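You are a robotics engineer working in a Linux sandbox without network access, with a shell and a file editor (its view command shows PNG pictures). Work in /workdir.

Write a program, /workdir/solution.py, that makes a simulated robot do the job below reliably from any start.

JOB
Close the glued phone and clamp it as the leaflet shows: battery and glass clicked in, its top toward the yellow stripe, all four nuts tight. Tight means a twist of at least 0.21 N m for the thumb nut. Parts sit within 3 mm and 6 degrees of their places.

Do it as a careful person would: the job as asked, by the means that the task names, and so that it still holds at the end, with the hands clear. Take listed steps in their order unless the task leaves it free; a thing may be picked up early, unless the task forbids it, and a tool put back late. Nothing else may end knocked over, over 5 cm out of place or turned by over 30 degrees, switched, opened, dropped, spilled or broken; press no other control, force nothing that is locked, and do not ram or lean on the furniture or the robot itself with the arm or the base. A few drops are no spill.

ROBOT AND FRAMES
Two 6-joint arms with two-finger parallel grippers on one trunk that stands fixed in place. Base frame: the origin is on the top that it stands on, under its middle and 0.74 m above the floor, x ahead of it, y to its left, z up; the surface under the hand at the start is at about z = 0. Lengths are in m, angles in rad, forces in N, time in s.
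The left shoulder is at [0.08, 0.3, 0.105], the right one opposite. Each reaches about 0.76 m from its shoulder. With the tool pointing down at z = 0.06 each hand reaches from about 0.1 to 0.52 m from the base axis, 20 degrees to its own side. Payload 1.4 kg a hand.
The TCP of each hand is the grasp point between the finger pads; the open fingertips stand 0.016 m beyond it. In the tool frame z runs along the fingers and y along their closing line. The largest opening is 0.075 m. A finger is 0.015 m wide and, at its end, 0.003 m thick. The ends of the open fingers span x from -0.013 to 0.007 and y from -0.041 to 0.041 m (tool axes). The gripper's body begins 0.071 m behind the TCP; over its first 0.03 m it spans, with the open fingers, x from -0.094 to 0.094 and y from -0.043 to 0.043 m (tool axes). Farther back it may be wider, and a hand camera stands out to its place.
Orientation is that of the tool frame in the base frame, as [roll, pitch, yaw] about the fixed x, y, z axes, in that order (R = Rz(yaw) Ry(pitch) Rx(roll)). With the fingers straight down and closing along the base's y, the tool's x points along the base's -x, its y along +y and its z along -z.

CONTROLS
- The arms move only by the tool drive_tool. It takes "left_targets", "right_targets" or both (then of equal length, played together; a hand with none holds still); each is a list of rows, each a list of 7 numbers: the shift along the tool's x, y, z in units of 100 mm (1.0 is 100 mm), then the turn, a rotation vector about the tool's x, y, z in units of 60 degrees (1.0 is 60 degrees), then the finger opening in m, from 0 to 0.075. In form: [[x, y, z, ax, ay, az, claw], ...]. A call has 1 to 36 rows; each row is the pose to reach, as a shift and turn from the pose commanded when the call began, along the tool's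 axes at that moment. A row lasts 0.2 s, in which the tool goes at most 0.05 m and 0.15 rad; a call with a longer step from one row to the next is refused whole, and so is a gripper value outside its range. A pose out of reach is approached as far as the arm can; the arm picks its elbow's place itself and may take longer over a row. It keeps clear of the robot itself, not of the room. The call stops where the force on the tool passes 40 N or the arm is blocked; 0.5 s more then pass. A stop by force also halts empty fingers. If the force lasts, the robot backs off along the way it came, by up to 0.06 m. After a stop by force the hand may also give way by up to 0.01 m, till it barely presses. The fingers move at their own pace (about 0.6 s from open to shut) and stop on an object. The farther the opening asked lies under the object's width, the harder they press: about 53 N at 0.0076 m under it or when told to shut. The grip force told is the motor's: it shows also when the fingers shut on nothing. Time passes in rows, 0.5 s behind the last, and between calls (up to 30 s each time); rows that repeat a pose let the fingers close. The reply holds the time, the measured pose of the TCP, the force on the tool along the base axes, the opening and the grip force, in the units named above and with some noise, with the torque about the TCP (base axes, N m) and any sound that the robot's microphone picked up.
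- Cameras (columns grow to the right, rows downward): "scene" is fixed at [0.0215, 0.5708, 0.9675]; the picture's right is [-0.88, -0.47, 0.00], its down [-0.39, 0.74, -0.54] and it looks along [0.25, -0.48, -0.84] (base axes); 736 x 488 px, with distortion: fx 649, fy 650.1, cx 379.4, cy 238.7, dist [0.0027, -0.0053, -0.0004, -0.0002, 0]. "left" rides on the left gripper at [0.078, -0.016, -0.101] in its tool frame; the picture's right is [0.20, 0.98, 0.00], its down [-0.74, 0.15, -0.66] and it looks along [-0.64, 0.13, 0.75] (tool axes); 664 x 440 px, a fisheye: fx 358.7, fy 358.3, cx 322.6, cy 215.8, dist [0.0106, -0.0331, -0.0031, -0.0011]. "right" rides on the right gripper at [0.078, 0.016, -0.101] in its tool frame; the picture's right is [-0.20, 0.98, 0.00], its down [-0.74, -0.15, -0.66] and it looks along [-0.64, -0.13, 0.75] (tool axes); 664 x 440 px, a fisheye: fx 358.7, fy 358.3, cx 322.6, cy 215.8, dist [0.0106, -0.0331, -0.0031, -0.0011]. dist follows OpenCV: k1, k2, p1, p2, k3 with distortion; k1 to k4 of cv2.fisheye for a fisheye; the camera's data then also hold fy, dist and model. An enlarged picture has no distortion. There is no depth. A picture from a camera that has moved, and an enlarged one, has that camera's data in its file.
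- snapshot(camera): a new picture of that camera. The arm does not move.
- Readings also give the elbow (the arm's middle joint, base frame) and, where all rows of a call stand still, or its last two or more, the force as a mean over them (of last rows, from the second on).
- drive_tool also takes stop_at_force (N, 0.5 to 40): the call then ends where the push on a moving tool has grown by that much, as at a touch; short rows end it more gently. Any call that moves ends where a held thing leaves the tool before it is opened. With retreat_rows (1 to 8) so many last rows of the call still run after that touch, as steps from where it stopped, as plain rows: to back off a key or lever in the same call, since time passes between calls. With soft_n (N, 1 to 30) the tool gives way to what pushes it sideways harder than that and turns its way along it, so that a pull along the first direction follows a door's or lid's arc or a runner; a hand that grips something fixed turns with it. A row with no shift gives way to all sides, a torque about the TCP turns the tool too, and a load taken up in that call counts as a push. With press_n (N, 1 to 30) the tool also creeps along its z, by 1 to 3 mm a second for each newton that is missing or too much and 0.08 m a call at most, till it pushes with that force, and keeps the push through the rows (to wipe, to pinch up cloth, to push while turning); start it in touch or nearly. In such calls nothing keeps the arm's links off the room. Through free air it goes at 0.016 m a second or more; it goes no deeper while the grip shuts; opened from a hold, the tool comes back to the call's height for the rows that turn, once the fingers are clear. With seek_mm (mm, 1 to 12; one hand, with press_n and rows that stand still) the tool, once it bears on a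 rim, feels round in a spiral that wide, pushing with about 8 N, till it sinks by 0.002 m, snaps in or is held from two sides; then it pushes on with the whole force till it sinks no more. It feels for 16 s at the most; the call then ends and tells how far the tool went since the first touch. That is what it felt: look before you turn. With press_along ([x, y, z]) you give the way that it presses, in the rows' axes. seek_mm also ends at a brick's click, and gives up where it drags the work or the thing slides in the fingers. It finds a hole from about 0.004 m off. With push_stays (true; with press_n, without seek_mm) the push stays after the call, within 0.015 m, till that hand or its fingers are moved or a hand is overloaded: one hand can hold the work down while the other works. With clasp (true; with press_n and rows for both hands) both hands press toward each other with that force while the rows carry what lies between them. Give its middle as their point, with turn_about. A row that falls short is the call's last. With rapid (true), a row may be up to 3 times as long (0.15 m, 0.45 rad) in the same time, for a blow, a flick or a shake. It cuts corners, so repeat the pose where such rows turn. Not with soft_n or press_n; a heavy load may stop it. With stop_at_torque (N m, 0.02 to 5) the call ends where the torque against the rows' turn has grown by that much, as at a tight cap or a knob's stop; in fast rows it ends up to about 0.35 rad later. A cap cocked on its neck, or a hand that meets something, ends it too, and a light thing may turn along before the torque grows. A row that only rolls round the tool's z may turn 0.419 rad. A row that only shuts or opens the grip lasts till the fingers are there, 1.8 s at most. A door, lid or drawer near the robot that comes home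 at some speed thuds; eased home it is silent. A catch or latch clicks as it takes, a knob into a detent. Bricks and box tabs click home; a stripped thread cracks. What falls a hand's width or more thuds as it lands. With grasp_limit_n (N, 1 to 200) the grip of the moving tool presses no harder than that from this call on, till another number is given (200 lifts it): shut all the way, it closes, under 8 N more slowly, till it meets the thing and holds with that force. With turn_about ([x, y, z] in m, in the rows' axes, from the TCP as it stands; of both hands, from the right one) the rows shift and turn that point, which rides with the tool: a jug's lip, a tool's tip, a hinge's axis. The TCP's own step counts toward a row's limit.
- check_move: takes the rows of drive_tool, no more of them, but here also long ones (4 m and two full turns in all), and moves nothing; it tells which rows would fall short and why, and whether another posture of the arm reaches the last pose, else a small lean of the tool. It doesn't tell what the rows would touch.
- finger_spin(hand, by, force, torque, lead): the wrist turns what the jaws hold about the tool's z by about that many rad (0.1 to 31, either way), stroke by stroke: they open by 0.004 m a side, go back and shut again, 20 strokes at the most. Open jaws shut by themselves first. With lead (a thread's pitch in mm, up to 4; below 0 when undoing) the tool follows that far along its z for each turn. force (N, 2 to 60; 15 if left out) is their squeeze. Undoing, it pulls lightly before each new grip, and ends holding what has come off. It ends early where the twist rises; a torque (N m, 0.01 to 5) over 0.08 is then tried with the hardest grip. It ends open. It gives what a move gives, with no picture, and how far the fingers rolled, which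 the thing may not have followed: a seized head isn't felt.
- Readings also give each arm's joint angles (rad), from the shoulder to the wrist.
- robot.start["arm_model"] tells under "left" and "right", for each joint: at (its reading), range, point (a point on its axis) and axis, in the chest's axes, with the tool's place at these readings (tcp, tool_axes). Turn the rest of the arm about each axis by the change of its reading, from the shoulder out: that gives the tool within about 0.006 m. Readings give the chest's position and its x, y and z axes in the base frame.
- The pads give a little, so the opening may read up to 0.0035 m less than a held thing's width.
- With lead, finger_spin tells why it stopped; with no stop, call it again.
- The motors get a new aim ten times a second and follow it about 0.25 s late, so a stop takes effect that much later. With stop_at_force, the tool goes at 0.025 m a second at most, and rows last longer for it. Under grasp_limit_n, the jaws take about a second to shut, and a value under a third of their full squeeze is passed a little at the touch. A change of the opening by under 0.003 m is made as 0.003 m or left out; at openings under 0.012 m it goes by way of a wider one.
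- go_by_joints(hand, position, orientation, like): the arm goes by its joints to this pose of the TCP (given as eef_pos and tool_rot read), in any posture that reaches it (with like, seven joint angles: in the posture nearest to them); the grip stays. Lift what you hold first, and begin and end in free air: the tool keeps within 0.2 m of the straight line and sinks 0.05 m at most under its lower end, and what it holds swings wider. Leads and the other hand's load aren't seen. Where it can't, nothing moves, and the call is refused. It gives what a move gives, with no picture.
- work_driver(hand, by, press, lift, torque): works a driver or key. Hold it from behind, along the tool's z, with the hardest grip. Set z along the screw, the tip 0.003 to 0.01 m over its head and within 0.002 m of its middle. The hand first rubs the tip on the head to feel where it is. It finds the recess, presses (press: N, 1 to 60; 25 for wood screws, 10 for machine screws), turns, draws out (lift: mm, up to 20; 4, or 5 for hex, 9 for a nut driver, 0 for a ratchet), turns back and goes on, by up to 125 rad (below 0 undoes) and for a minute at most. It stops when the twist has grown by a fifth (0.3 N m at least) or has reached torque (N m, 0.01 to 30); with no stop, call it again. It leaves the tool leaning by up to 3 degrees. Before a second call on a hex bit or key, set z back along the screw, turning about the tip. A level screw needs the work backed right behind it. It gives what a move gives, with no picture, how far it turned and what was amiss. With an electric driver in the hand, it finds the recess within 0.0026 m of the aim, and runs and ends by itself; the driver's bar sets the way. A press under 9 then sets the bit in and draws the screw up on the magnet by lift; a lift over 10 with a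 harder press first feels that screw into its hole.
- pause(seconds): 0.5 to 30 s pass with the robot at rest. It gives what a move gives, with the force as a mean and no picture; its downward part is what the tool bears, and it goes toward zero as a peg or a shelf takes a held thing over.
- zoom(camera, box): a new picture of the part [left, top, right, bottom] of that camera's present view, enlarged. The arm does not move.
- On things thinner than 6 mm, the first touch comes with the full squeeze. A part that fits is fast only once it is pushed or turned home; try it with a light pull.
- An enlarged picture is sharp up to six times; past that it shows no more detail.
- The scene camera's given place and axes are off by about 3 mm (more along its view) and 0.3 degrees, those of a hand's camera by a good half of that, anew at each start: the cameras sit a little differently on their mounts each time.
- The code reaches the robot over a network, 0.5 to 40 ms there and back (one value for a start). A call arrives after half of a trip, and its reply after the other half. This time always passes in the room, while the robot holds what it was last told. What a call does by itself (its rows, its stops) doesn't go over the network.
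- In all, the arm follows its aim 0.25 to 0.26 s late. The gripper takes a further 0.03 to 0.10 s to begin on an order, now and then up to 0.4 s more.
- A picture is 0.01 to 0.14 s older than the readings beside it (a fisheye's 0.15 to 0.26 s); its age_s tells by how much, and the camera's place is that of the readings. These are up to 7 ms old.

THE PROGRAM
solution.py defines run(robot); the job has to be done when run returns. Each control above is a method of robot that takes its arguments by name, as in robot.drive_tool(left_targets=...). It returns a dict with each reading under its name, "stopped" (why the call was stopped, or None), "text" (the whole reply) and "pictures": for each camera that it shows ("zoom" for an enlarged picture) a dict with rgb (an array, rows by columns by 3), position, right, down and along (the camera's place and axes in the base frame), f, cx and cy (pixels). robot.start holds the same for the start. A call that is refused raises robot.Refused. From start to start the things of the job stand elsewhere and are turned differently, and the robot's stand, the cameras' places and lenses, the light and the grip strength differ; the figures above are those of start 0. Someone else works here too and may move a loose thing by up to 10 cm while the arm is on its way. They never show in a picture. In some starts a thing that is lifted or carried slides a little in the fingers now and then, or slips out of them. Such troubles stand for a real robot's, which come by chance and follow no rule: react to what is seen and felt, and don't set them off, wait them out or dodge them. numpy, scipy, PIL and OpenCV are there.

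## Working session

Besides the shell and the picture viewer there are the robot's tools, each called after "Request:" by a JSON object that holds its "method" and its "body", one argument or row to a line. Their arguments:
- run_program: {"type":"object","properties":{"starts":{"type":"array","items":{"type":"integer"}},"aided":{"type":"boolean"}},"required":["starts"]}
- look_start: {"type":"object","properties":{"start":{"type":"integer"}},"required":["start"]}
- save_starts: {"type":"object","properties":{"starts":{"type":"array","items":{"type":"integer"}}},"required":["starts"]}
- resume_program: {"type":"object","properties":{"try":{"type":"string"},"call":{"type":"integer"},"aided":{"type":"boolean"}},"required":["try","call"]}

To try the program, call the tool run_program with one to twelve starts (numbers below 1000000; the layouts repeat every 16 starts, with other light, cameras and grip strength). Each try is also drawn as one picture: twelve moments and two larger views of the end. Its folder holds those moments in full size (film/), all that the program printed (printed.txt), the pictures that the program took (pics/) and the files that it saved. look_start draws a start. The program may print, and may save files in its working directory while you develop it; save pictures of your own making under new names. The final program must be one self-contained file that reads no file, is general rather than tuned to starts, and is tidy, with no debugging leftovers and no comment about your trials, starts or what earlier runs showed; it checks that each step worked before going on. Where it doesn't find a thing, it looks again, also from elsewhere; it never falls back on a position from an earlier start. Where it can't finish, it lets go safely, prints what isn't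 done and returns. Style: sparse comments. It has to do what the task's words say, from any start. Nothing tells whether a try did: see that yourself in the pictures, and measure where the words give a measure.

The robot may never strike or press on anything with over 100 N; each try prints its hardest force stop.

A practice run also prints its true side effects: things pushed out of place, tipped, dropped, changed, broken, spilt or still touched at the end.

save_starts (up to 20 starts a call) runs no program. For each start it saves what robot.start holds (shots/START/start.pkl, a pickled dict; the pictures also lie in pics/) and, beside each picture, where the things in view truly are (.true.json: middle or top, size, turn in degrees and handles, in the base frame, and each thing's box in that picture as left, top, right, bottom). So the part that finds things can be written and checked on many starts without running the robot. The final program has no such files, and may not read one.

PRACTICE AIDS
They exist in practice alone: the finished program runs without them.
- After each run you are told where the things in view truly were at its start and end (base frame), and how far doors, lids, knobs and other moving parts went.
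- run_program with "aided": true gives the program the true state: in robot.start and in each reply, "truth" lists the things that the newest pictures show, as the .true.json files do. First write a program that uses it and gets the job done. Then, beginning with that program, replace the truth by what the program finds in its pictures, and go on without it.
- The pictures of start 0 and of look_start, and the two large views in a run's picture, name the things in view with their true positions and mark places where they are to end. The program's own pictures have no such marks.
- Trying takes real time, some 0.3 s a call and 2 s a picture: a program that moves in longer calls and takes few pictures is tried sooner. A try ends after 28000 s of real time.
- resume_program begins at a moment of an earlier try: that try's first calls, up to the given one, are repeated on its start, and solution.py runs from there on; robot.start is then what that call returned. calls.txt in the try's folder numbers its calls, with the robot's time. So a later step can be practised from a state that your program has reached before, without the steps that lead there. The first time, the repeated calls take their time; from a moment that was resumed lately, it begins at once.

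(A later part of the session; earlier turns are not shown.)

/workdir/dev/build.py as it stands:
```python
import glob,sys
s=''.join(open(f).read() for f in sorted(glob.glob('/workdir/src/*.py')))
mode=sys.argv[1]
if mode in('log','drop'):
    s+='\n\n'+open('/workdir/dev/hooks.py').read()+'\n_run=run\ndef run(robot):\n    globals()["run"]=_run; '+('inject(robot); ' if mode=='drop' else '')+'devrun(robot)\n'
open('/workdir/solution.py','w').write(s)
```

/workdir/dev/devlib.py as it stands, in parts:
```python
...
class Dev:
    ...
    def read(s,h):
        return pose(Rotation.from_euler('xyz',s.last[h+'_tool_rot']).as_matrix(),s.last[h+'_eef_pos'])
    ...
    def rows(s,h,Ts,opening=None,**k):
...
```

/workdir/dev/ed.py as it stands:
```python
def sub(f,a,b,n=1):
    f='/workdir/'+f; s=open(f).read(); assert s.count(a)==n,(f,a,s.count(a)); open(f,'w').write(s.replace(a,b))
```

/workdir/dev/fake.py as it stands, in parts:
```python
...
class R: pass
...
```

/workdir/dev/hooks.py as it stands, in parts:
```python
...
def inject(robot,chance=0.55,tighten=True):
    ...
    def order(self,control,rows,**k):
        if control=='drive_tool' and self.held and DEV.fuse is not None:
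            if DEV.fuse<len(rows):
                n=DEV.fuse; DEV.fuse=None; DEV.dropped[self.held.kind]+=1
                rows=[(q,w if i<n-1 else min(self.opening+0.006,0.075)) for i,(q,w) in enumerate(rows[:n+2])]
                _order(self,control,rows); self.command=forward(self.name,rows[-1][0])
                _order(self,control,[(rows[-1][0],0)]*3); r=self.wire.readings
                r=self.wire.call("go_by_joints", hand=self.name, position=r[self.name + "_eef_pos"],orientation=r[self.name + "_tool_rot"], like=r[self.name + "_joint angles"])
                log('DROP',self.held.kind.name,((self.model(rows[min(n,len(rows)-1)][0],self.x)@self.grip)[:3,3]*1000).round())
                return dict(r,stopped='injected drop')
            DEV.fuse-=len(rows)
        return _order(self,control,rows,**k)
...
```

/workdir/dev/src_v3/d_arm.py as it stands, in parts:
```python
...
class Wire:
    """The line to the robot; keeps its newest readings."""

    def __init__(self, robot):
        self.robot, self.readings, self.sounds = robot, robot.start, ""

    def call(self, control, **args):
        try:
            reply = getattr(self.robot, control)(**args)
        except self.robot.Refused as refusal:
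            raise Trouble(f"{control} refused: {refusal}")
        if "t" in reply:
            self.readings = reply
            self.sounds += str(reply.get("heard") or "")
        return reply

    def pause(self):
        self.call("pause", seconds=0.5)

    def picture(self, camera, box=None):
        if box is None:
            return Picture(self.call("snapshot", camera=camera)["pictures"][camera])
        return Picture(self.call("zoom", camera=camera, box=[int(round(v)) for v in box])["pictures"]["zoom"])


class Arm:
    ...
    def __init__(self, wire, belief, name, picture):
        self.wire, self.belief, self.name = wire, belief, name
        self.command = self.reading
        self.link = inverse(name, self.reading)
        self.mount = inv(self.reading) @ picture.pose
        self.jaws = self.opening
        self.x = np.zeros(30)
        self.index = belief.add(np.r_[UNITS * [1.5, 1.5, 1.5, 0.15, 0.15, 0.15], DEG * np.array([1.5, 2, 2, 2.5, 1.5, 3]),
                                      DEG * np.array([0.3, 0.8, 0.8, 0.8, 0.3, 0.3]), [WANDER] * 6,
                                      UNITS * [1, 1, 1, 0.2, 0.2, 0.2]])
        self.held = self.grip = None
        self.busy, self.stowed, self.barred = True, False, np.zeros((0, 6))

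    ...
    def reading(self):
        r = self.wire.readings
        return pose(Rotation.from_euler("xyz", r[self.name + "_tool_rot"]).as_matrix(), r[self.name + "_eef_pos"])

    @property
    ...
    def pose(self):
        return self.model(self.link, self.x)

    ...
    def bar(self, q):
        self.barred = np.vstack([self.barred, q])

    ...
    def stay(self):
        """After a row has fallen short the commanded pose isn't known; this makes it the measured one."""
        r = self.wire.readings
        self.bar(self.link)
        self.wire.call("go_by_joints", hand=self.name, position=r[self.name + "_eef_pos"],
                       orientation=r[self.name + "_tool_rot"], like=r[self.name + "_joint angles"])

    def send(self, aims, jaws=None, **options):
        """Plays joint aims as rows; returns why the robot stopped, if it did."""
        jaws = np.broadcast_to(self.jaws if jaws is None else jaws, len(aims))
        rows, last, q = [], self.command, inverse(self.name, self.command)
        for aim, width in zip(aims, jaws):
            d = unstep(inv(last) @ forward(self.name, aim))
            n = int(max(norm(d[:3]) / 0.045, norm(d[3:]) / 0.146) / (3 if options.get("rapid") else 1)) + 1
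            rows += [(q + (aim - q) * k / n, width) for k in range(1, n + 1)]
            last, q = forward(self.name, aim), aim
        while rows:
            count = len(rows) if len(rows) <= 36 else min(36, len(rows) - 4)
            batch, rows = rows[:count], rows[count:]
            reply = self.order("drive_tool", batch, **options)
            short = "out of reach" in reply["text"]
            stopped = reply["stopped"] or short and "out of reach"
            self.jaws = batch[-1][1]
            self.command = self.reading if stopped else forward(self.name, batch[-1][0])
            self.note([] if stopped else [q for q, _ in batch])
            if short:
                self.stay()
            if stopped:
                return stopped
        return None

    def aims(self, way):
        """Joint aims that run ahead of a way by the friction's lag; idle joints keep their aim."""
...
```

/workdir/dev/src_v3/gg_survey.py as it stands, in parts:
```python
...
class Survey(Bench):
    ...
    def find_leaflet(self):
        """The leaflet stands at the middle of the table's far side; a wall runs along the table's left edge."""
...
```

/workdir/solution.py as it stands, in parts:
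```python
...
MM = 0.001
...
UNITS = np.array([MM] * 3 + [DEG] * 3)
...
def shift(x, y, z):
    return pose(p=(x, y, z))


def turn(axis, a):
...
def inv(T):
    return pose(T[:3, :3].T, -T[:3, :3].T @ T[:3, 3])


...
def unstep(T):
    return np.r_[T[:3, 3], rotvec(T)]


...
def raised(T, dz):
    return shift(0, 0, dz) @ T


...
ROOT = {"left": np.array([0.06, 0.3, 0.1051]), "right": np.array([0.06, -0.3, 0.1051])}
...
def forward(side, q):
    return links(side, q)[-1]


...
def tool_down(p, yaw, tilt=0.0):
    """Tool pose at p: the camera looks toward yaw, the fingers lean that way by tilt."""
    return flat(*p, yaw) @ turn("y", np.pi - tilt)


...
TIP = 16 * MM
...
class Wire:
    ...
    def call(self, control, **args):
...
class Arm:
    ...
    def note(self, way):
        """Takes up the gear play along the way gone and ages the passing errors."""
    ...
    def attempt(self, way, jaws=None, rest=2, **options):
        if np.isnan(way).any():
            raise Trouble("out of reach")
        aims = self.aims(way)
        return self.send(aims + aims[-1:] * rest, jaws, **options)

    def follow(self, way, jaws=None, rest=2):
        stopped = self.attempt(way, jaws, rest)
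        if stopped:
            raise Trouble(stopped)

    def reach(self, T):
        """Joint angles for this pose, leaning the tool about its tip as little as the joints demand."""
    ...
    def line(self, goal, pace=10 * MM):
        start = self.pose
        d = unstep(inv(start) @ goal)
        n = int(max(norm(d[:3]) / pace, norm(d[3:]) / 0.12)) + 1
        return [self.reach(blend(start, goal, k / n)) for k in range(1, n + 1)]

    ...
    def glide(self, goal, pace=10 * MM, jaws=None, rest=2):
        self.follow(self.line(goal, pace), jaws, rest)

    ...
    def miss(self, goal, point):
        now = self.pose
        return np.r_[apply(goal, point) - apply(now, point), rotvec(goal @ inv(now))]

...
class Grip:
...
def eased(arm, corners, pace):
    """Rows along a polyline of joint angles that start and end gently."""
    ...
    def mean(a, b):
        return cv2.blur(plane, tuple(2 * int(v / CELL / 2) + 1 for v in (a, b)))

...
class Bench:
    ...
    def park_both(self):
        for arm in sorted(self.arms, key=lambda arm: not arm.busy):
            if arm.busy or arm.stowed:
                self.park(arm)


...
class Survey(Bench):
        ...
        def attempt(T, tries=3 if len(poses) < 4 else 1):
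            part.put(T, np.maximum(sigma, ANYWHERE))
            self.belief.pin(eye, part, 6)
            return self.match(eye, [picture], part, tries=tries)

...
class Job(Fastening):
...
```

View /tmp/a.png

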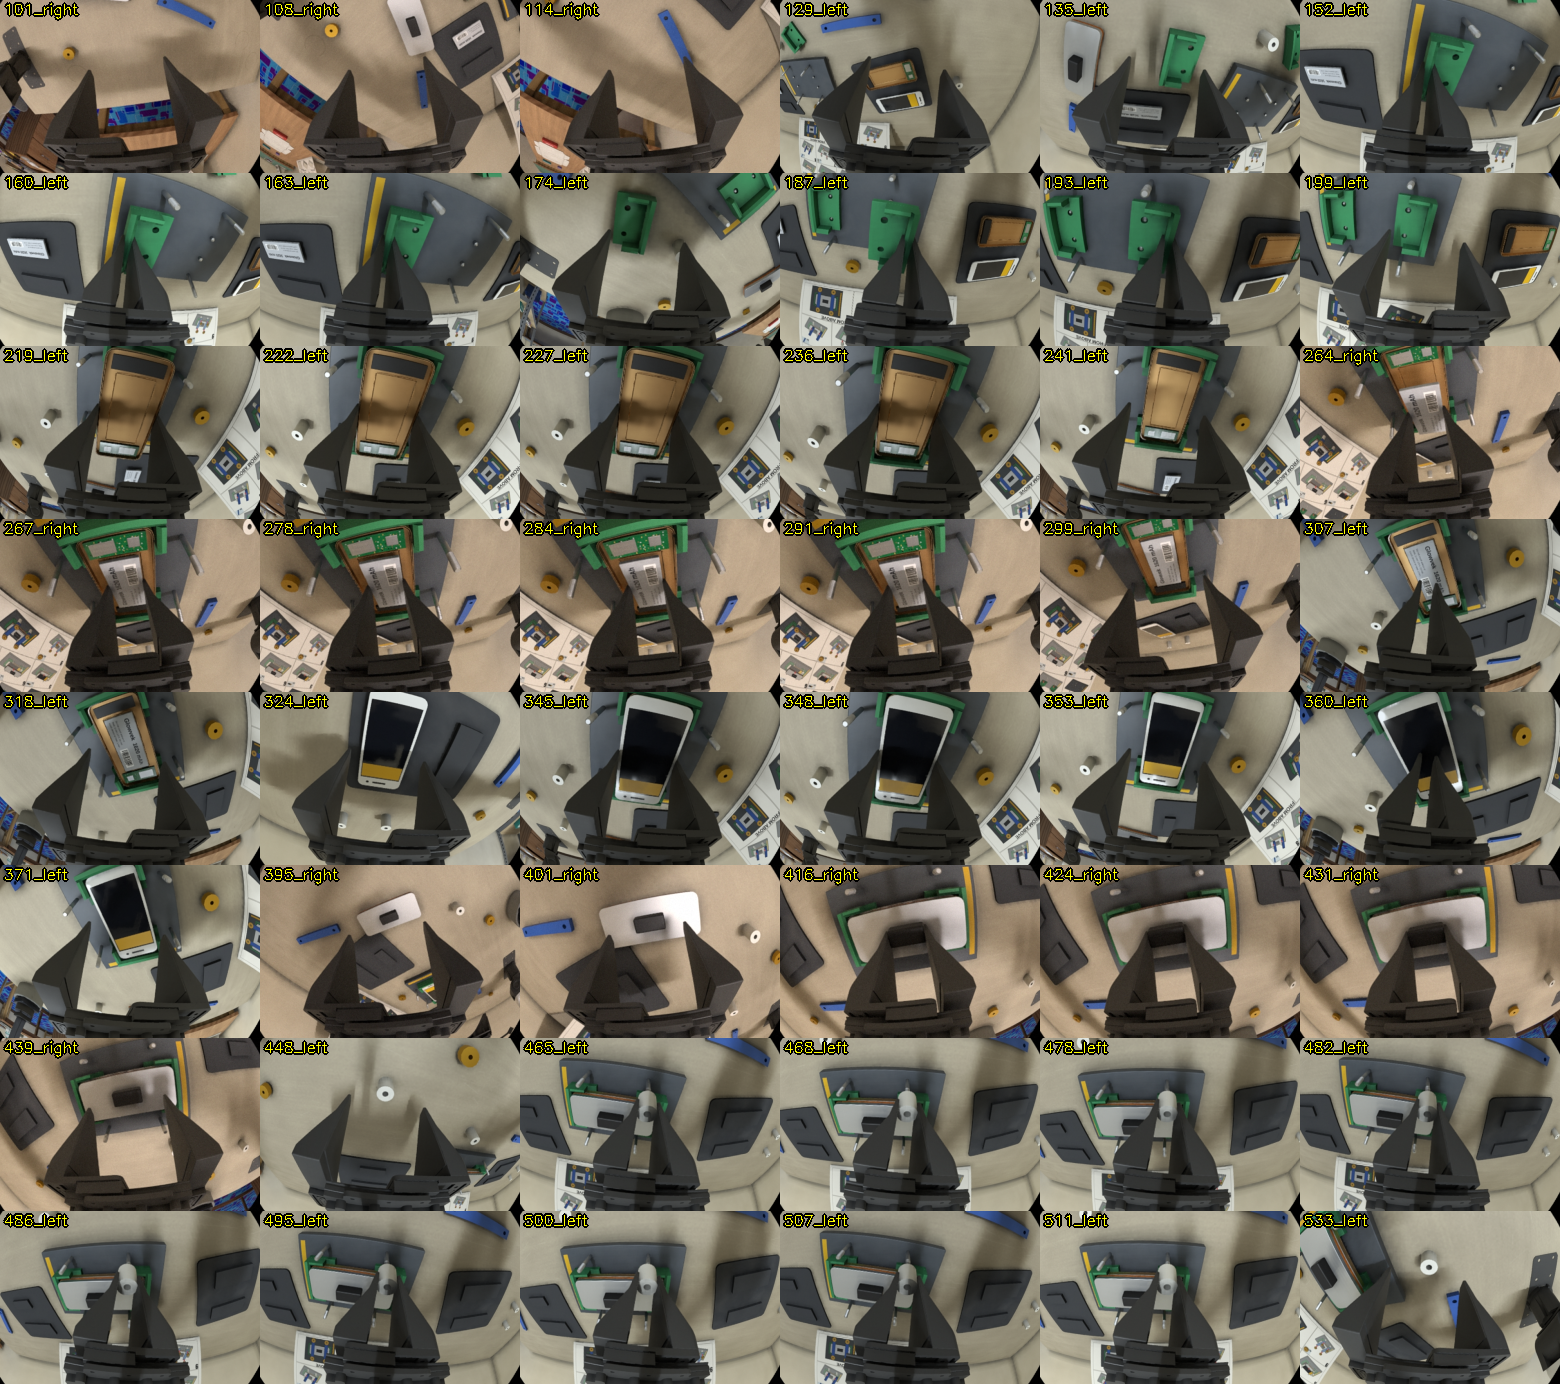

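```bash
cd /workdir && awk '$1>=348 && $1<=462 {printf "%s:%s+%.1f ", $1, substr($4,1,2), $2-p} {p=$2}' runs/033_start302/calls.txt; echo; echo; grep -n "PRESS slot4" -B3 -A45 runs/034_start302/log.txt | grep -v " obs " | cut -c1-150 | head -40;  awk '$1>=318 && $1<=420 {printf "%s:%s+%.1f ", $1, substr($4,1,2), $2-p} {p=$2}' runs/034_start302/calls.txt
```

```text
348:dr+1.7 349:pa+1.0 350:dr+1.3 351:dr+1.6 352:dr+1.5 353:ch+0.0 354:dr+1.8 355:pa+1.0 356:sn+0.0 357:zo+0.3 358:ch+0.4 359:dr+1.8 360:pa+1.0 361:sn+0.0 362:zo+0.4 363:dr+1.5 364:zo+0.0 365:dr+1.6 366:zo+0.0 367:dr+1.6 368:dr+1.7 369:dr+3.2 370:ch+0.0 371:dr+4.4 372:pa+1.0 373:sn+0.0 374:zo+0.0 375:dr+3.1 376:sn+0.0 377:zo+0.0 378:dr+1.6 379:dr+1.1 380:dr+1.1 381:dr+1.2 382:dr+1.1 383:sn+0.0 384:zo+0.0 385:dr+1.6 386:dr+1.1 387:dr+1.2 388:dr+1.1 389:dr+1.1 390:sn+0.0 391:zo+0.1 392:dr+1.7 393:sn+0.1 394:zo+0.0 395:dr+1.8 396:dr+1.5 397:dr+1.6 398:sn+0.0 399:zo+0.0 400:ch+1.7 401:dr+6.5 402:dr+3.2 403:ch+0.0 404:dr+4.3 405:pa+1.1 406:sn+0.0 407:zo+0.3 408:dr+1.4 409:zo+0.0 410:dr+1.8 411:zo+0.0 412:dr+1.2 413:dr+1.1 414:dr+1.5 415:dr+1.8 416:ch+0.0 417:dr+3.9 418:pa+1.1 419:sn+0.0 420:zo+0.0 421:dr+1.5 422:sn+0.1 423:zo+0.0 424:dr+1.7 425:sn+0.0 426:zo+0.0 427:dr+1.9 428:dr+1.3 429:sn+0.0 430:zo+0.1 431:dr+1.7 432:dr+1.1 433:dr+1.1 434:dr+1.1 435:sn+0.1 436:zo+0.0 437:dr+1.7 438:dr+1.3 439:sn+0.0 440:zo+0.1 441:dr+1.6 442:dr+1.1 443:sn+0.1 444:zo+0.0 445:dr+1.3 446:dr+1.3 447:dr+1.3 448:sn+0.0 449:zo+0.1 450:dr+1.8 451:dr+1.2 452:sn+0.0 453:zo+0.0 454:dr+1.2 455:dr+1.4 456:sn+0.0 457:zo+0.0 458:dr+1.3 459:sn+0.0 460:zo+0.0 461:dr+1.6 462:dr+1.2 

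639-[334] CLICK_IN slot4:glass
641-[336]  = see_seat [-0.26 -0.13 -0.13  0.03 -0.05  0.29] | left slot4:glass [1.  1.  0.3 0.2 0.2 1. ]
642:[336] PRESS slot4:glass 0
643-[336] TRAVEL left [358. 109.  81.] 0.013
646-[342]  settle 0 [-0.5 -0.3 -1.  -0.1  0.1  0.1] -> [-0.5 -0.3 -1.  -0.1  0.1  0.1]
647-[344]   push [-0.2  0.4  3. ] [0.03 0.   0.03] open 13.3 j6 88 z 49.7 
648-[345]   push [ 0.1  0.1 10.4] [ 0.02 -0.01  0.03] open 13.3 j6 89 z 48.2 
649-[346]   push [ 1.1 -1.1 16.5] [ 0.01  0.01 -0.01] open 13.3 j6 89 z 47.2 
650-[347]   push [ 0.2 -0.3 19.1] [ 0.03 -0.02 -0.02] open 13.3 j6 89 z 46.5 
651-[348] TEXT heard: snap
652-[348]   push [ 0.2 -0.3 21.9] [-0.04 -0.05  0.  ] open 13.3 j6 89 z 44.5 snap
653-[349]   push [ 3.2 -1.6 -0.8] [0.05 0.05 0.04] open 13.3 j6 89 z 52.0 snap
655-[353]  = see_seat [-0.33  0.05 -1.37  0.06  0.03  0.18] | left slot4:glass [1.  1.  0.3 0.2 0.2 1. ]
656-[353] STATE pad
657-[353] TAKE <pad right tilt -10 w 35 cost 1.7 at [ 301. -203.    2.] -> slot 5>
658-[353] TRAVEL right [ 300. -202.   66.] 0.075 [ 300. -202.   32.]
671-[362]  settle 0 [-0.1 -0.3  0.1 -0.   0.  -0.2] -> [-0.1 -0.3  0.1 -0.   0.  -0.2]
673-[365]  settle 1 [-0.1 -0.6 -1.4  0.  -0.   0.2] -> [ 0.1 -0.1  0.4  0.3 -0.4 -0.1]
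674-[367] INSERT right slot5:pad [0. 0. 0.]
675-[367] TRAVEL right [355. 108.  96.]
678-[381]  settle 5 [ 1.5  1.4  5.6  0.9 -0.6 -0.1] -> [-0.3  0.3  2.9  0.1  0.2  0.2]
680-[388]  settle 5 [-0.5  0.4  3.9  0.1  0.   0.5] -> [ 0.1 -0.2  3.3 -0.1 -0.   0. ]
682-[394]  settle 4 [ 0.1 -0.2  4.2 -0.  -0.1 -0.1] -> [-0.1  0.6  0.5 -0.2  0.2  0. ]
684-[396]  settle 0 [-0.3  0.2 -0.4 -0.4  0.3  0.1] -> [-0.3  0.2 -0.4 -0.4  0.3  0.1]
686-[399]  = offset [-0.98 -0.08  0.06  0.06  0.06 -0.31] | right slot5:pad [0. 0. 0.]
687-[402] STATE pad
318:ch+0.1 319:dr+6.7 320:pa+1.1 321:sn+0.0 322:zo+0.0 323:dr+1.9 324:sn+0.0 325:zo+0.1 326:dr+1.3 327:sn+0.0 328:zo+0.0 329:dr+1.7 330:sn+0.1 331:zo+0.0 332:dr+1.5 333:dr+1.6 334:dr+1.5 335:sn+0.0 336:zo+0.0 337:ch+0.5 338:dr+1.9 339:pa+1.1 340:sn+0.0 341:dr+2.0 342:sn+0.0 343:dr+1.8 344:dr+1.6 345:dr+1.5 346:dr+1.5 347:dr+1.6 348:dr+1.5 349:dr+1.8 350:dr+1.6 351:dr+1.5 352:sn+0.0 353:zo+0.1 354:ch+0.4 355:dr+4.5 356:ch+0.0 357:dr+4.0 358:pa+1.0 359:sn+0.0 360:zo+0.7 361:dr+1.4 362:zo+0.1 363:dr+1.6 364:zo+0.0 365:dr+1.2 366:dr+1.6 367:dr+1.7 368:dr+3.1 369:ch+0.1 370:dr+4.5 371:pa+1.0 372:sn+0.1 373:zo+0.0 374:dr+3.1 375:sn+0.0 376:zo+0.0 377:dr+1.7 378:dr+1.2 379:dr+1.1 380:dr+1.1 381:dr+1.2 382:sn+0.0 383:zo+0.0 384:dr+1.7 385:dr+1.2 386:dr+1.1 387:dr+1.1 388:dr+1.1 389:sn+0.0 390:zo+0.1 391:dr+1.7 392:dr+1.1 393:dr+1.2 394:dr+1.1 395:sn+0.0 396:zo+0.0 397:dr+2.1 398:sn+0.0 399:zo+0.1 400:dr+1.8 401:dr+1.5 402:dr+1.5 403:sn+0.1 404:zo+0.0 405:ch+1.6 406:dr+6.5 407:dr+3.1 408:ch+0.1 409:dr+4.3 410:pa+1.0 411:sn+0.0 412:zo+0.3 413:dr+1.4 414:zo+0.0 415:dr+1.8 416:zo+0.0 417:dr+1.6 418:dr+1.8 419:ch+0.0 420:dr+3.9 
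```

```bash
cd /workdir && awk '$1>=318 && $1<=358 {printf "%s:%s+%.1f ", $1, substr($4,1,2), $2-p} {p=$2}' runs/033_start302/calls.txt; echo; for s in 300 301 302 303 304 305 306 307 308 309 310 311; do awk -v s=$s 'BEGIN{printf "%s recover at:",s} {a[NR]=$4; k=NR-1; if($4=="pause"){ while(a[k]=="drive_tool") k--; if(a[k]!="check_move" && a[NR-1]=="drive_tool" || NR-k>3) printf " %d(%ds)",NR,$2}} END{print ""}' runs/033_start$s/calls.txt; done; grep -h "STOP\|TROUBLE" runs/02[2-4]*/log.txt runs/029*/log.txt runs/031*/log.txt | grep -v "injected\|held thing" | sed 's/^\[[0-9]*\] //; s/[-0-9.]\+/N/g' | sort | uniq -c | sort -rn | head -20 | cut -c1-200
```

```text
318:ch+0.5 319:dr+1.9 320:pa+1.0 321:sn+0.0 322:dr+1.8 323:sn+0.0 324:dr+1.8 325:dr+1.6 326:dr+1.5 327:dr+1.5 328:dr+1.6 329:dr+1.5 330:dr+1.7 331:dr+1.3 332:dr+1.6 333:sn+0.0 334:zo+0.0 335:ch+0.3 336:dr+4.5 337:ch+0.1 338:dr+3.9 339:pa+1.0 340:sn+0.1 341:zo+0.5 342:dr+1.3 343:zo+0.1 344:dr+1.6 345:zo+0.0 346:dr+1.2 347:dr+1.5 348:dr+1.7 349:pa+1.0 350:dr+1.3 351:dr+1.6 352:dr+1.5 353:ch+0.0 354:dr+1.8 355:pa+1.0 356:sn+0.0 357:zo+0.3 358:ch+0.4 
300 recover at:
301 recover at:
302 recover at: 349(385s) 470(501s) 590(605s) 678(683s) 767(760s) 839(821s) 986(950s) 1080(1025s) 1203(1136s) 1275(1206s) 1361(1280s)
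303 recover at:
304 recover at:
305 recover at: 753(772s)
306 recover at: 313(323s) 345(354s) 611(627s) 672(695s) 699(725s) 866(898s) 984(998s) 1171(1176s) 1496(1477s) 1634(1593s) 1776(1715s) 1910(1832s) 2018(1917s) 2142(2045s)
307 recover at:
308 recover at:
309 recover at:
310 recover at:
311 recover at:
    173 TROUBLE Trouble no clear way in carry travel
    106 TROUBLE Trouble no clear way in carry park
     32 TROUBLE Trouble the nut isn't where it was in sight take
     15 TROUBLE Trouble missed the grip in take take
     14 TROUBLE Trouble can't get at the sleeve in advance advance
     10 STOP stopped in row N (right hand): the torque grew by the amount asked; the commanded pose is now the measured one
      7 TROUBLE Trouble there is a new part nearby in take take
      7 TROUBLE Trouble missed the grip in tighten g
      5 TROUBLE Trouble the sleeve doesn't sit right in inspect advance
      5 TROUBLE Trouble the cradle isn't where it was in sight take
      5 TROUBLE Stuck no clear way in persist complete
      4 TROUBLE Trouble there is a new part nearby in take g
      4 TROUBLE Trouble the toppled nut isn't where it was in sight take
      4 TROUBLE Stuck no clear way in persist retire
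      3 TROUBLE Trouble the nut doesn't sit right in inspect tighten
      2 TROUBLE Trouble the nut doesn't go down in tighten g
      2 TROUBLE Trouble the battery isn't where it was in sight take
      2 TROUBLE Trouble stopped in row N (right hand): the force on the tool passed its limit at N N (the readings are from after the stop); the commanded pose is now the measured one in follow carry
      2 TROUBLE Stuck missed the grip in persist complete
      2 STOP stopped in row N (right hand): the force on the tool passed its limit at N N (the readings are from after the stop); the commanded pose is now the measured one
```

```bash
cd /workdir && cat > dev/exp_sync.py <<'EOF'

def run(robot):
    job = Job(robot); L, R = job.arms
    np.set_printoptions(precision=1, suppress=True, linewidth=200)
    TL, TR = tool_down([0.33, 0.3, 0.15], 0), tool_down([0.33, -0.3, 0.15], 0)
    def report(tag, arm=L, T=TL):
        out = []
        for dz in (0.012, 0.0):
            arm.glide(raised(T, dz), 6 * MM); out.append(arm.miss(raised(T, dz), (0, 0, TIP)) / UNITS)
        print(tag.ljust(28), np.mean(out, 0), flush=True)
    def pin(arm):
        T = arm.command; t = job.wire.readings['t']
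        r = job.wire.call('go_by_joints', hand=arm.name, position=T[:3, 3].tolist(), orientation=Rotation.from_matrix(T[:3, :3]).as_euler('xyz').tolist(),
                          like=job.wire.readings[arm.name + '_joint angles'])
        arm.note([]); print('   pin', round(r['t'] - t, 1), r['stopped'], (unstep(inv(T) @ arm.reading) / UNITS), r['text'][:90].replace('\n', ' / '))
    def cycle(act, n=5):
        for k in range(n):
            L.glide(raised(TL, -0.01)); L.glide(TL); act(k)
    def stop(k):
        s = R.attempt(R.line(TR @ turn('z', 0.9 * (-1) ** k)), stop_at_torque=0.02)
        print('   stop:', s and s[:100])
    for arm, T in ((L, TL), (R, TR)):
        arm.follow(eased(arm, [arm.link, arm.reach(T)], 0.04), rest=1)
    report('fresh')
    cycle(lambda k: R.glide(TR @ turn('z', 0.2 * (-1) ** k)), 3); report('after plain right moves')
    cycle(lambda k: pin(R), 3); report('after right go_by_joints')
    pin(L); report('left pinned')
    cycle(stop); report('after right stops'); report('right itself', R, TR)
    pin(L); report('left pinned'); pin(R); report('right pinned', R, TR); report('left again')
EOF
cat dev/final_v3.py dev/exp_sync.py > solution.py && python3 -m py_compile solution.py
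```

```text
(no output)
```

Request:
{"method": "run_program", "body": {
  "starts": [302],
  "aided": true
}}

```text
start 302: the program ran to its end; ended at 97 s after 56 calls; force stops 0; side effects: none; picture: runs/036_start302/film.png
truly, at the start (base frame, m): clamp base middle [0.372, 0.115, 0.03], turned 85.0 degrees; end cradle middle [0.236, 0.134, 0.011], turned -64.0 degrees; end cradle middle [0.3, -0.052, 0.011], turned -94.0 degrees; stop sleeve middle [0.479, 0.569, 0.014], turned -5.0 degrees; stop sleeve middle [0.398, 0.535, 0.014], turned 109.0 degrees; stop sleeve middle [0.191, -0.116, 0.014], turned -32.0 degrees; stop sleeve middle [0.245, 0.059, 0.014], turned 156.0 degrees; clamp bar middle [0.239, 0.299, 0.005], turned 0.0 degrees; clamp bar middle [0.485, -0.276, 0.005], turned -116.0 degrees; glued phone middle [0.37, 0.366, 0.016], turned -77.0 degrees; pressure pad middle [0.32, -0.196, 0.016], turned 162.0 degrees; thumb nut middle [0.497, 0.089, 0.008], turned -94.0 degrees; thumb nut middle [0.185, 0.451, 0.008], turned -62.0 degrees; thumb nut middle [0.122, -0.026, 0.008], turned -52.0 degrees; thumb nut middle [0.22, -0.318, 0.008], turned -36.0 degrees; slim battery pack middle [0.406, -0.105, 0.014], turned -90.0 degrees
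truly, at the end (base frame, m): clamp base middle [0.372, 0.115, 0.03], turned 85.0 degrees; end cradle middle [0.236, 0.134, 0.011], turned -64.0 degrees; end cradle middle [0.3, -0.052, 0.011], turned -94.0 degrees; stop sleeve middle [0.479, 0.569, 0.014], turned -5.0 degrees; stop sleeve middle [0.398, 0.535, 0.014], turned 109.0 degrees; stop sleeve middle [0.191, -0.116, 0.014], turned -32.0 degrees; stop sleeve middle [0.245, 0.059, 0.014], turned 156.0 degrees; clamp bar middle [0.239, 0.299, 0.005], turned 0.0 degrees; clamp bar middle [0.485, -0.276, 0.005], turned -116.0 degrees; glued phone middle [0.37, 0.366, 0.016], turned -77.0 degrees; pressure pad middle [0.32, -0.196, 0.016], turned 162.0 degrees; thumb nut middle [0.497, 0.089, 0.008], turned -94.0 degrees; thumb nut middle [0.185, 0.451, 0.008], turned -62.0 degrees; thumb nut middle [0.122, -0.026, 0.008], turned -52.0 degrees; thumb nut middle [0.22, -0.318, 0.008], turned -36.0 degrees; slim battery pack middle [0.406, -0.105, 0.014], turned -90.0 degrees
fresh                        [ 0.3 -0.4  0.  -0.  -0.1  0.1]
after plain right moves      [-0.3 -0.3  1.2  0.  -0.1  0.1]
   pin 0.8 None [ 0.2 -0.1  1.3  0.3  0.4 -0.6] t: 24.6 / left_eef_pos: [0.3296, 0.2993, 0.1491] / left_tool_rot: [3.142, -0.007, 3.136] / left_
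   pin 0.7 None [ 0.  -0.3  1.3  0.3  0.3 -0.4] t: 27.7 / left_eef_pos: [0.3279, 0.3005, 0.1495] / left_tool_rot: [3.138, -0.007, 3.14] / left_w
   pin 0.7 None [ 0.  -0.3  1.3  0.3  0.3 -0.4] t: 30.9 / left_eef_pos: [0.3298, 0.3017, 0.1493] / left_tool_rot: [3.141, 0.0, -3.135] / left_wr
after right go_by_joints     [-0.1  0.4  0.   0.1 -0.1 -0. ]
   pin 0.7 None [-1.2  0.4  1.1  0.1  0.5 -0.1] t: 34.7 / left_eef_pos: [0.3309, 0.298, 0.1488] / left_tool_rot: [-3.136, 0.0, -3.141] / left_wr
left pinned                  [ 0.6 -0.2  0.5 -0.1 -0.2  0.1]
   stop: None
   stop: None
   stop: None
   stop: None
   stop: None
after right stops            [-0.2 -0.3 -0.4 -0.   0.1 -0. ]
right itself                 [-0.4 -0.4  0.8  0.  -0.2 -0.1]
   pin 0.7 None [-0.8  0.7 -0.1  0.2  0.5  0.3] t: 87.4 / left_eef_pos: [0.3305, 0.3, 0.15] / left_tool_rot: [3.14, 0.0, 3.14] / left_wrist_forc
left pinned                  [-0.   0.1  0.  -0.   0.  -0. ]
   pin 0.7 None [-1.6  1.1  1.3 -0.   0.6  0. ] t: 91.0 / left_eef_pos: [0.3304, 0.2988, 0.1498] / left_tool_rot: [-3.141, 0.0, -3.14] / left_wr
right pinned                 [-0.1  0.3 -0.3  0.   0.   0.1]
left again                   [ 0.3  0.   0.6 -0.  -0.1  0. ]
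```

```bash
cd /workdir && sed -i "s/R.line(TR @ turn('z', 0.9 \* (-1) \*\* k)), stop_at_torque=0.02/R.line(raised(TR, -0.05 * (-1) ** k)), stop_at_force=0.5/; /plain right moves/d; /after right go_by_joints/d" dev/exp_sync.py && cat dev/final_v3.py dev/exp_sync.py > solution.py && python3 -m py_compile solution.py; grep -h "STOP" runs/034*/log.txt | cut -c1-200
```

```text
[1081] STOP stopped in row 6 (left hand): the held thing left the tool; the commanded pose is now the measured one
[549] STOP stopped in row 5 (right hand): the held thing left the tool; the commanded pose is now the measured one
[572] STOP stopped in row 6 (right hand): the held thing left the tool; the commanded pose is now the measured one
```

Request:
{"method": "run_program", "body": {
  "starts": [302],
  "aided": true
}}

```text
start 302: the program ran to its end; ended at 43 s after 34 calls; force stops 0; side effects: none; picture: runs/037_start302/film.png
truly, at the start (base frame, m): clamp base middle [0.372, 0.115, 0.03], turned 85.0 degrees; end cradle middle [0.236, 0.134, 0.011], turned -64.0 degrees; end cradle middle [0.3, -0.052, 0.011], turned -94.0 degrees; stop sleeve middle [0.479, 0.569, 0.014], turned -5.0 degrees; stop sleeve middle [0.398, 0.535, 0.014], turned 109.0 degrees; stop sleeve middle [0.191, -0.116, 0.014], turned -32.0 degrees; stop sleeve middle [0.245, 0.059, 0.014], turned 156.0 degrees; clamp bar middle [0.239, 0.299, 0.005], turned 0.0 degrees; clamp bar middle [0.485, -0.276, 0.005], turned -116.0 degrees; glued phone middle [0.37, 0.366, 0.016], turned -77.0 degrees; pressure pad middle [0.32, -0.196, 0.016], turned 162.0 degrees; thumb nut middle [0.497, 0.089, 0.008], turned -94.0 degrees; thumb nut middle [0.185, 0.451, 0.008], turned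 -62.0 degrees; thumb nut middle [0.122, -0.026, 0.008], turned -52.0 degrees; thumb nut middle [0.22, -0.318, 0.008], turned -36.0 degrees; slim battery pack middle [0.406, -0.105, 0.014], turned -90.0 degrees
truly, at the end (base frame, m): clamp base middle [0.372, 0.115, 0.03], turned 85.0 degrees; end cradle middle [0.236, 0.134, 0.011], turned -64.0 degrees; end cradle middle [0.3, -0.052, 0.011], turned -94.0 degrees; stop sleeve middle [0.479, 0.569, 0.014], turned -5.0 degrees; stop sleeve middle [0.398, 0.535, 0.014], turned 109.0 degrees; stop sleeve middle [0.191, -0.116, 0.014], turned -32.0 degrees; stop sleeve middle [0.245, 0.059, 0.014], turned 156.0 degrees; clamp bar middle [0.239, 0.299, 0.005], turned 0.0 degrees; clamp bar middle [0.485, -0.276, 0.005], turned -116.0 degrees; glued phone middle [0.37, 0.366, 0.016], turned -77.0 degrees; pressure pad middle [0.32, -0.196, 0.016], turned 162.0 degrees; thumb nut middle [0.497, 0.089, 0.008], turned -94.0 degrees; thumb nut middle [0.185, 0.451, 0.008], turned -62.0 degrees; thumb nut middle [0.122, -0.026, 0.008], turned -52.0 degrees; thumb nut middle [0.22, -0.318, 0.008], turned -36.0 degrees; slim battery pack middle [0.406, -0.105, 0.014], turned -90.0 degrees
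fresh                        [ 0.3 -0.4  0.3 -0.  -0.2  0.1]
   pin 0.7 None [-0.6  0.4  0.6  0.   0.7  0.3] t: 6.9 / left_eef_pos: [0.3303, 0.3011, 0.1493] / left_tool_rot: [-3.141, -0.004, -3.136] / left
left pinned                  [-0.3  0.3  0.5  0.  -0.  -0.1]
   stop: stopped in row 1 (right hand): the force on the tool changed by as much as was asked; the commanded 
   stop: stopped in row 1 (right hand): the force on the tool changed by as much as was asked; the commanded 
   stop: stopped in row 1 (right hand): the force on the tool changed by as much as was asked; the commanded 
   stop: stopped in row 1 (right hand): the force on the tool changed by as much as was asked; the commanded 
   stop: stopped in row 1 (right hand): the force on the tool changed by as much as was asked; the commanded 
after right stops            [ 2.7 -0.  10.  -0.  -0.4 -0. ]
right itself                 [-0.4  0.1  0.2 -0.   0.2  0.1]
   pin 0.7 None [ 1.   0.1 -0.3  0.3 -0.2 -0.2] t: 33.4 / left_eef_pos: [0.3295, 0.2998, 0.1459] / left_tool_rot: [3.138, -0.005, 3.136] / left_
left pinned                  [-0.6  0.1  0.3 -0.   0.   0.1]
   pin 0.7 None [-1.  -1.2  0.4  0.3 -0.  -0.1] t: 37.2 / left_eef_pos: [0.331, 0.3017, 0.1484] / left_tool_rot: [3.14, 0.0, -3.136] / left_wris
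right pinned                 [ 0.1  0.   0.4 -0.  -0.2 -0.1]
left again                   [-0.2 -0.2  0.5 -0.  -0.1 -0. ]
```

```bash
cd /workdir && python3 - <<'EOF'
exec(open('dev/ed.py').read())
f='src/d_arm.py'
sub(f,'''    """The line to the robot; keeps its newest readings."""

    def __init__(self, robot):
        self.robot, self.readings, self.sounds = robot, robot.start, ""

''','''    """The line to the robot; keeps its newest readings and the poses last commanded."""

    def __init__(self, robot):
        self.robot, self.readings, self.sounds = robot, robot.start, ""
        self.commands = self.measured()

    def measured(self):
        r = self.readings
        return {side: pose(Rotation.from_euler("xyz", r[side + "_tool_rot"]).as_matrix(), r[side + "_eef_pos"])
                for side in ROOT}

''')
sub(f,'''            self.sounds += str(reply.get("heard") or "")
''','''            self.sounds += str(reply.get("heard") or "")
        # A stop makes the measured pose the commanded one, for the idle hand too.
        if reply.get("stopped"):
            self.commands = self.measured()
''')
sub(f,'''        self.command = self.reading
        self.link = inverse''','''        self.link = inverse''')
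sub(f,'''        r = self.wire.readings
        return pose(Rotation.from_euler("xyz", r[self.name + "_tool_rot"]).as_matrix(), r[self.name + "_eef_pos"])
''','''        return self.wire.measured()[self.name]

    @property
    def command(self):
        return self.wire.commands[self.name]
''')
sub(f,'''        """After a row has fallen short the commanded pose isn't known; this makes it the measured one."""
        r = self.wire.readings
        self.bar(self.link)
''','''        """Where the commanded pose isn't known, this makes it the measured one."""
        r, self.wire.commands[self.name] = self.wire.readings, self.reading
''')
sub(f,'''            self.command = self.reading if stopped else forward(self.name, batch[-1][0])
            self.note([] if stopped else [q for q, _ in batch])
            if short:
                self.stay()
            if stopped:
                return stopped
''','''            self.note([] if stopped else [q for q, _ in batch])
            if short:
                self.bar(self.link)
                self.stay()
            if stopped:
                return stopped
            self.wire.commands[self.name] = forward(self.name, batch[-1][0])
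''')
sub('dev/hooks.py',"self.command=forward(self.name,rows[-1][0])","self.wire.commands[self.name]=forward(self.name,rows[-1][0])")
sub('dev/hooks.py',"""                r=self.wire.call("go_by_joints", hand=self.name, position=r[self.name + "_eef_pos"],orientation=r[self.name + "_tool_rot"], like=r[self.name + "_joint angles"])""","                self.stay(); r=self.wire.readings")
EOF
grep -n "\.command\b" src/*.py dev/dry.py dev/fake.py dev/t14.py | cut -c1-170; sed -n '/def survey/,/^    def [a-z_]*(self.*):$/p' src/gg_survey.py | head -50
cat > dev/exp_sync2.py <<'EOF'

def run(robot):
    job = Job(robot); L, R = job.arms
    np.set_printoptions(precision=1, suppress=True, linewidth=200)
    def report(tag, arm, T):
        arm.follow(eased(arm, [arm.link, arm.reach(T)], 0.04), rest=1); out = []
        for k in (1, -1, 1, -1):
            G = shift(0, 0.004 * k, 0.006 * k) @ T
            arm.glide(G, 6 * MM); out.append(arm.miss(G, (0, 0, TIP)) / UNITS)
        print(arm.name, tag.ljust(20), np.mean(out, 0), flush=True)
    for arm, sy in ((L, 1), (R, -1)):
        far, home = tool_down([0.35, -0.03 * sy, 0.13], -sy * 0.8), tool_down([0.24, 0.33 * sy, 0.15], 0)
        if arm is L: R.follow(eased(R, [R.link, R.reach(tool_down([0.24, -0.36, 0.15], 0))], 0.04), rest=1)
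        report('far', arm, far); arm.stay(); report('far pinned', arm, far); report('home', arm, home)
    for k in range(4):
        L.glide(raised(L.pose, -0.01)); L.glide(raised(L.pose, 0.01))
        print(R.attempt(R.line(raised(R.pose, -0.05 * (-1) ** k)), stop_at_force=0.5)[:40])
    report('far after stops', L, tool_down([0.35, -0.03, 0.13], -0.8))
EOF
python3 dev/build.py final && cat dev/exp_sync2.py >> solution.py && python3 -m py_compile solution.py
```

```text
src/d_arm.py:215:        steps = np.array([unstep(inv(self.command) @ forward(self.name, q)) for q, _ in rows])
src/d_arm.py:235:        rows, last, q = [], self.command, inverse(self.name, self.command)
src/d_arm.py:259:        lead = np.clip((inverse(self.name, self.command) - self.link) / (PLAY + LAG), -1, 1)
src/d_arm.py:301:        stopped = self.send([inverse(self.name, self.command)] * (1 + rest), width)
src/d_arm.py:325:            aim, before = inverse(self.name, self.command), self.link
dev/fake.py:27:        self.link=way[-1]; self.command=forward(self.name,way[-1])
    def survey(self):
        if not self.views:
            self.find_leaflet()
            self.park_both()
            self.wire.pause()
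            for arm in self.arms:
                self.find_fingers(arm, [self.first[arm.name], self.wire.picture(arm.name)])
                self.list_views(arm)
        self.spot(self.scene, [BASE])
        self.seek(BASE)
        for arm in sorted(self.arms, key=lambda a: norm(self.base.pose[:3, 3] - ROOT[a.name])):
            self.calibrate(arm)
        self.search(KINDS, lambda: not self.missing(), laid_out=True, limit=22)
        self.surveyed = True
```

Request:
{"method": "run_program", "body": {
  "starts": [0,111],
  "aided": true
}}

```text
start 0: the program ran to its end; ended at 79 s after 50 calls; force stops 0; side effects: none; picture: runs/038_start0/film.png
truly, at the start (base frame, m): clamp base middle [0.376, 0.03, 0.03], turned -90.0 degrees; end cradle middle [0.496, 0.082, 0.011], turned 13.0 degrees; end cradle middle [0.222, 0.094, 0.011], turned -105.0 degrees; stop sleeve middle [0.36, 0.38, 0.014], turned 50.0 degrees; stop sleeve middle [0.472, 0.464, 0.014], turned 61.0 degrees; stop sleeve middle [0.255, -0.178, 0.014], turned -89.0 degrees; stop sleeve middle [0.178, -0.176, 0.014], turned 157.0 degrees; clamp bar middle [0.601, 0.401, 0.005], turned -67.0 degrees; clamp bar middle [0.368, -0.428, 0.005], turned -69.0 degrees; glued phone middle [0.408, 0.26, 0.016], turned -88.0 degrees; pressure pad middle [0.516, -0.329, 0.013], turned -178.0 degrees; thumb nut middle [0.201, 0.297, 0.008], turned 78.0 degrees; thumb nut middle [0.152, -0.008, 0.008], turned 117.0 degrees; thumb nut middle [0.484, -0.071, 0.008], turned -132.0 degrees; thumb nut middle [0.259, -0.104, 0.008], turned -29.0 degrees; slim battery pack middle [0.396, -0.199, 0.014], turned -92.0 degrees
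truly, at the end (base frame, m): clamp base middle [0.376, 0.03, 0.03], turned -90.0 degrees; end cradle middle [0.496, 0.082, 0.011], turned 13.0 degrees; end cradle middle [0.222, 0.094, 0.011], turned -105.0 degrees; stop sleeve middle [0.36, 0.38, 0.014], turned 50.0 degrees; stop sleeve middle [0.472, 0.464, 0.014], turned 61.0 degrees; stop sleeve middle [0.255, -0.178, 0.014], turned -89.0 degrees; stop sleeve middle [0.178, -0.176, 0.014], turned 157.0 degrees; clamp bar middle [0.601, 0.401, 0.005], turned -67.0 degrees; clamp bar middle [0.368, -0.428, 0.005], turned -69.0 degrees; glued phone middle [0.408, 0.26, 0.016], turned -88.0 degrees; pressure pad middle [0.516, -0.329, 0.013], turned -178.0 degrees; thumb nut middle [0.201, 0.297, 0.008], turned 78.0 degrees; thumb nut middle [0.152, -0.008, 0.008], turned 117.0 degrees; thumb nut middle [0.484, -0.071, 0.008], turned -132.0 degrees; thumb nut middle [0.259, -0.104, 0.008], turned -29.0 degrees; slim battery pack middle [0.396, -0.199, 0.014], turned -92.0 degrees
left far                  [-1.6  2.3  1.1  6.7  5.7 -0. ]
left far pinned           [-1.2  1.5  0.3  6.7  5.9 -0.1]
left home                 [ 0.3 -0.   0.3  0.1 -0.1  0. ]
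right far                  [-3.3 -3.3  1.9 -7.1  6.2 -0. ]
right far pinned           [-4.  -4.7  0.6 -7.4  6.4  0. ]
right home                 [ 0.1 -0.  -0.  -0.  -0.1  0. ]
stopped in row 1 (right hand): the force
stopped in row 1 (right hand): the force
stopped in row 1 (right hand): the force
stopped in row 1 (right hand): the force
left far after stops      [-0.9  1.  -0.1  6.7  5.9  0.1]

start 111: the program ran to its end; ended at 79 s after 50 calls; force stops 0; side effects: none; picture: runs/038_start111/film.png
truly, at the start (base frame, m): clamp base middle [0.403, -0.057, 0.03], turned 126.0 degrees; end cradle middle [0.157, -0.073, 0.011], turned 156.0 degrees; end cradle middle [0.236, -0.338, 0.011], turned 110.0 degrees; stop sleeve middle [0.232, 0.143, 0.014], turned 34.0 degrees; stop sleeve middle [0.271, 0.275, 0.014], turned 48.0 degrees; stop sleeve middle [0.244, -0.021, 0.014], turned -174.0 degrees; stop sleeve middle [0.221, -0.155, 0.014], turned -110.0 degrees; clamp bar middle [0.487, 0.33, 0.005], turned 104.0 degrees; clamp bar middle [0.258, -0.52, 0.005], turned 55.0 degrees; glued phone middle [0.413, 0.165, 0.016], turned -90.0 degrees; pressure pad middle [0.438, -0.458, 0.013], turned -20.0 degrees; thumb nut middle [0.151, 0.272, 0.008], turned -46.0 degrees; thumb nut middle [0.22, 0.305, 0.008], turned -147.0 degrees; thumb nut middle [0.323, -0.403, 0.008], turned 144.0 degrees; thumb nut middle [0.265, -0.223, 0.008], turned 104.0 degrees; slim battery pack middle [0.359, -0.276, 0.014], turned -90.0 degrees
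truly, at the end (base frame, m): clamp base middle [0.403, -0.057, 0.03], turned 126.0 degrees; end cradle middle [0.157, -0.073, 0.011], turned 156.0 degrees; end cradle middle [0.236, -0.338, 0.011], turned 110.0 degrees; stop sleeve middle [0.232, 0.143, 0.014], turned 34.0 degrees; stop sleeve middle [0.271, 0.275, 0.014], turned 48.0 degrees; stop sleeve middle [0.244, -0.021, 0.014], turned -174.0 degrees; stop sleeve middle [0.221, -0.155, 0.014], turned -110.0 degrees; clamp bar middle [0.487, 0.33, 0.005], turned 104.0 degrees; clamp bar middle [0.258, -0.52, 0.005], turned 55.0 degrees; glued phone middle [0.413, 0.165, 0.016], turned -90.0 degrees; pressure pad middle [0.438, -0.458, 0.013], turned -20.0 degrees; thumb nut middle [0.22, 0.305, 0.008], turned -147.0 degrees; thumb nut middle [0.323, -0.403, 0.008], turned 144.0 degrees; thumb nut middle [0.265, -0.223, 0.008], turned 104.0 degrees; slim battery pack middle [0.359, -0.276, 0.014], turned -90.0 degrees; front glass middle [0.509, 0.165, 0.014], turned -90.0 degrees
left far                  [-0.6  1.6 -1.1  6.7  5.9  0. ]
left far pinned           [-0.3  0.3 -0.2  6.6  5.8  0. ]
left home                 [ 0.5 -0.   0.4  0.  -0.1 -0. ]
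right far                  [ 1.2  2.1  2.4 -5.9  5.2 -0.2]
right far pinned           [ 0.7  0.7 -0.8 -6.2  5.4 -0. ]
right home                 [ 0.6 -0.2  0.2 -0.  -0.1  0. ]
stopped in row 1 (right hand): the force
stopped in row 1 (right hand): the force
stopped in row 1 (right hand): the force
stopped in row 1 (right hand): the force
left far after stops      [ 0.3 -0.1 -0.1  6.5  5.7  0. ]
```

```bash
cd /workdir && python3 - <<'EOF'
exec(open('dev/ed.py').read())
sub('src/gg_survey.py','''            self.find_leaflet()
            self.park_both()
''','''            self.find_leaflet()
            for arm in self.arms:
                arm.stay()
            self.park_both()
''')
sub('dev/fake.py','self.command=forward','self.wire.commands[self.name]=forward')
EOF
python3 dev/build.py final && python3 -m py_compile solution.py && diff dev/final_v3.py solution.py; cp solution.py dev/final_v4.py; grep -n "#" solution.py | grep -v "# ---" | cut -c1-170; grep -n "open(\|print(\|import " solution.py; timeout 200 python3 dev/t14.py 8 9 2>&1 | tail -4
```

```text
822c822
<     """The line to the robot; keeps its newest readings."""
---
>     """The line to the robot; keeps its newest readings and the poses last commanded."""
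825a826,831
>         self.commands = self.measured()
> 
>     def measured(self):
>         r = self.readings
>         return {side: pose(Rotation.from_euler("xyz", r[side + "_tool_rot"]).as_matrix(), r[side + "_eef_pos"])
>                 for side in ROOT}
834a841,843
>         # A stop makes the measured pose the commanded one, for the idle hand too.
>         if reply.get("stopped"):
>             self.commands = self.measured()
852d860
<         self.command = self.reading
865,866c873,877
<         r = self.wire.readings
<         return pose(Rotation.from_euler("xyz", r[self.name + "_tool_rot"]).as_matrix(), r[self.name + "_eef_pos"])
---
>         return self.wire.measured()[self.name]
> 
>     @property
>     def command(self):
>         return self.wire.commands[self.name]
940,942c951,952
<         """After a row has fallen short the commanded pose isn't known; this makes it the measured one."""
<         r = self.wire.readings
<         self.bar(self.link)
---
>         """Where the commanded pose isn't known, this makes it the measured one."""
>         r, self.wire.commands[self.name] = self.wire.readings, self.reading
962d971
<             self.command = self.reading if stopped else forward(self.name, batch[-1][0])
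964a974
>                 self.bar(self.link)
967a978
>             self.wire.commands[self.name] = forward(self.name, batch[-1][0])
1703a1715,1716
>             for arm in self.arms:
>                 arm.stay()
214:# A cue weighs the change of log colour across an edge; it is positive toward the part.
841:        # A stop makes the measured pose the commanded one, for the idle hand too.
940:        # A check takes the turns literally, so they must run on past half a turn.
1080:# The robot keeps these balls on its hand (x, y, z, radius) out of these boxes (x, y, half sizes) and off its upper arm.
1734:# A part is taken as turned by way_in; it goes to a slot as turned by way_out or, with no slot, to that pose on the table.
2278:        # A nut may have slackened as the other end of its bar was drawn down.
1:from collections import Counter, namedtuple
2:from functools import lru_cache
4:import cv2
5:import numpy as np
6:from scipy.spatial import ConvexHull
7:from scipy.spatial.transform import Rotation
2289:            print(f"The hands aren't clear: {trouble}.")
2297:        print(f"Stopped: {trouble}. Not done:", ", ".join(s.kind.name for s in job.slots if not s.done))
2299:        print("The phone is closed and clamped.")
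8 crar0/4.0 padr-15/2.4 nutl0/0.0[234@-5] nutr0/0.0[255@-14] nutr0/0.0[220@0] nutr0/0.0[255@-10] 4s
9 >glar-20/4.9 sler30/2.9 >barl0/4.1 nutr0/0.0[234@0] nutr0/0.0[220@-5] nutr0/0.8[230@-5] nutr5/1.8[214@-5] 5s
```

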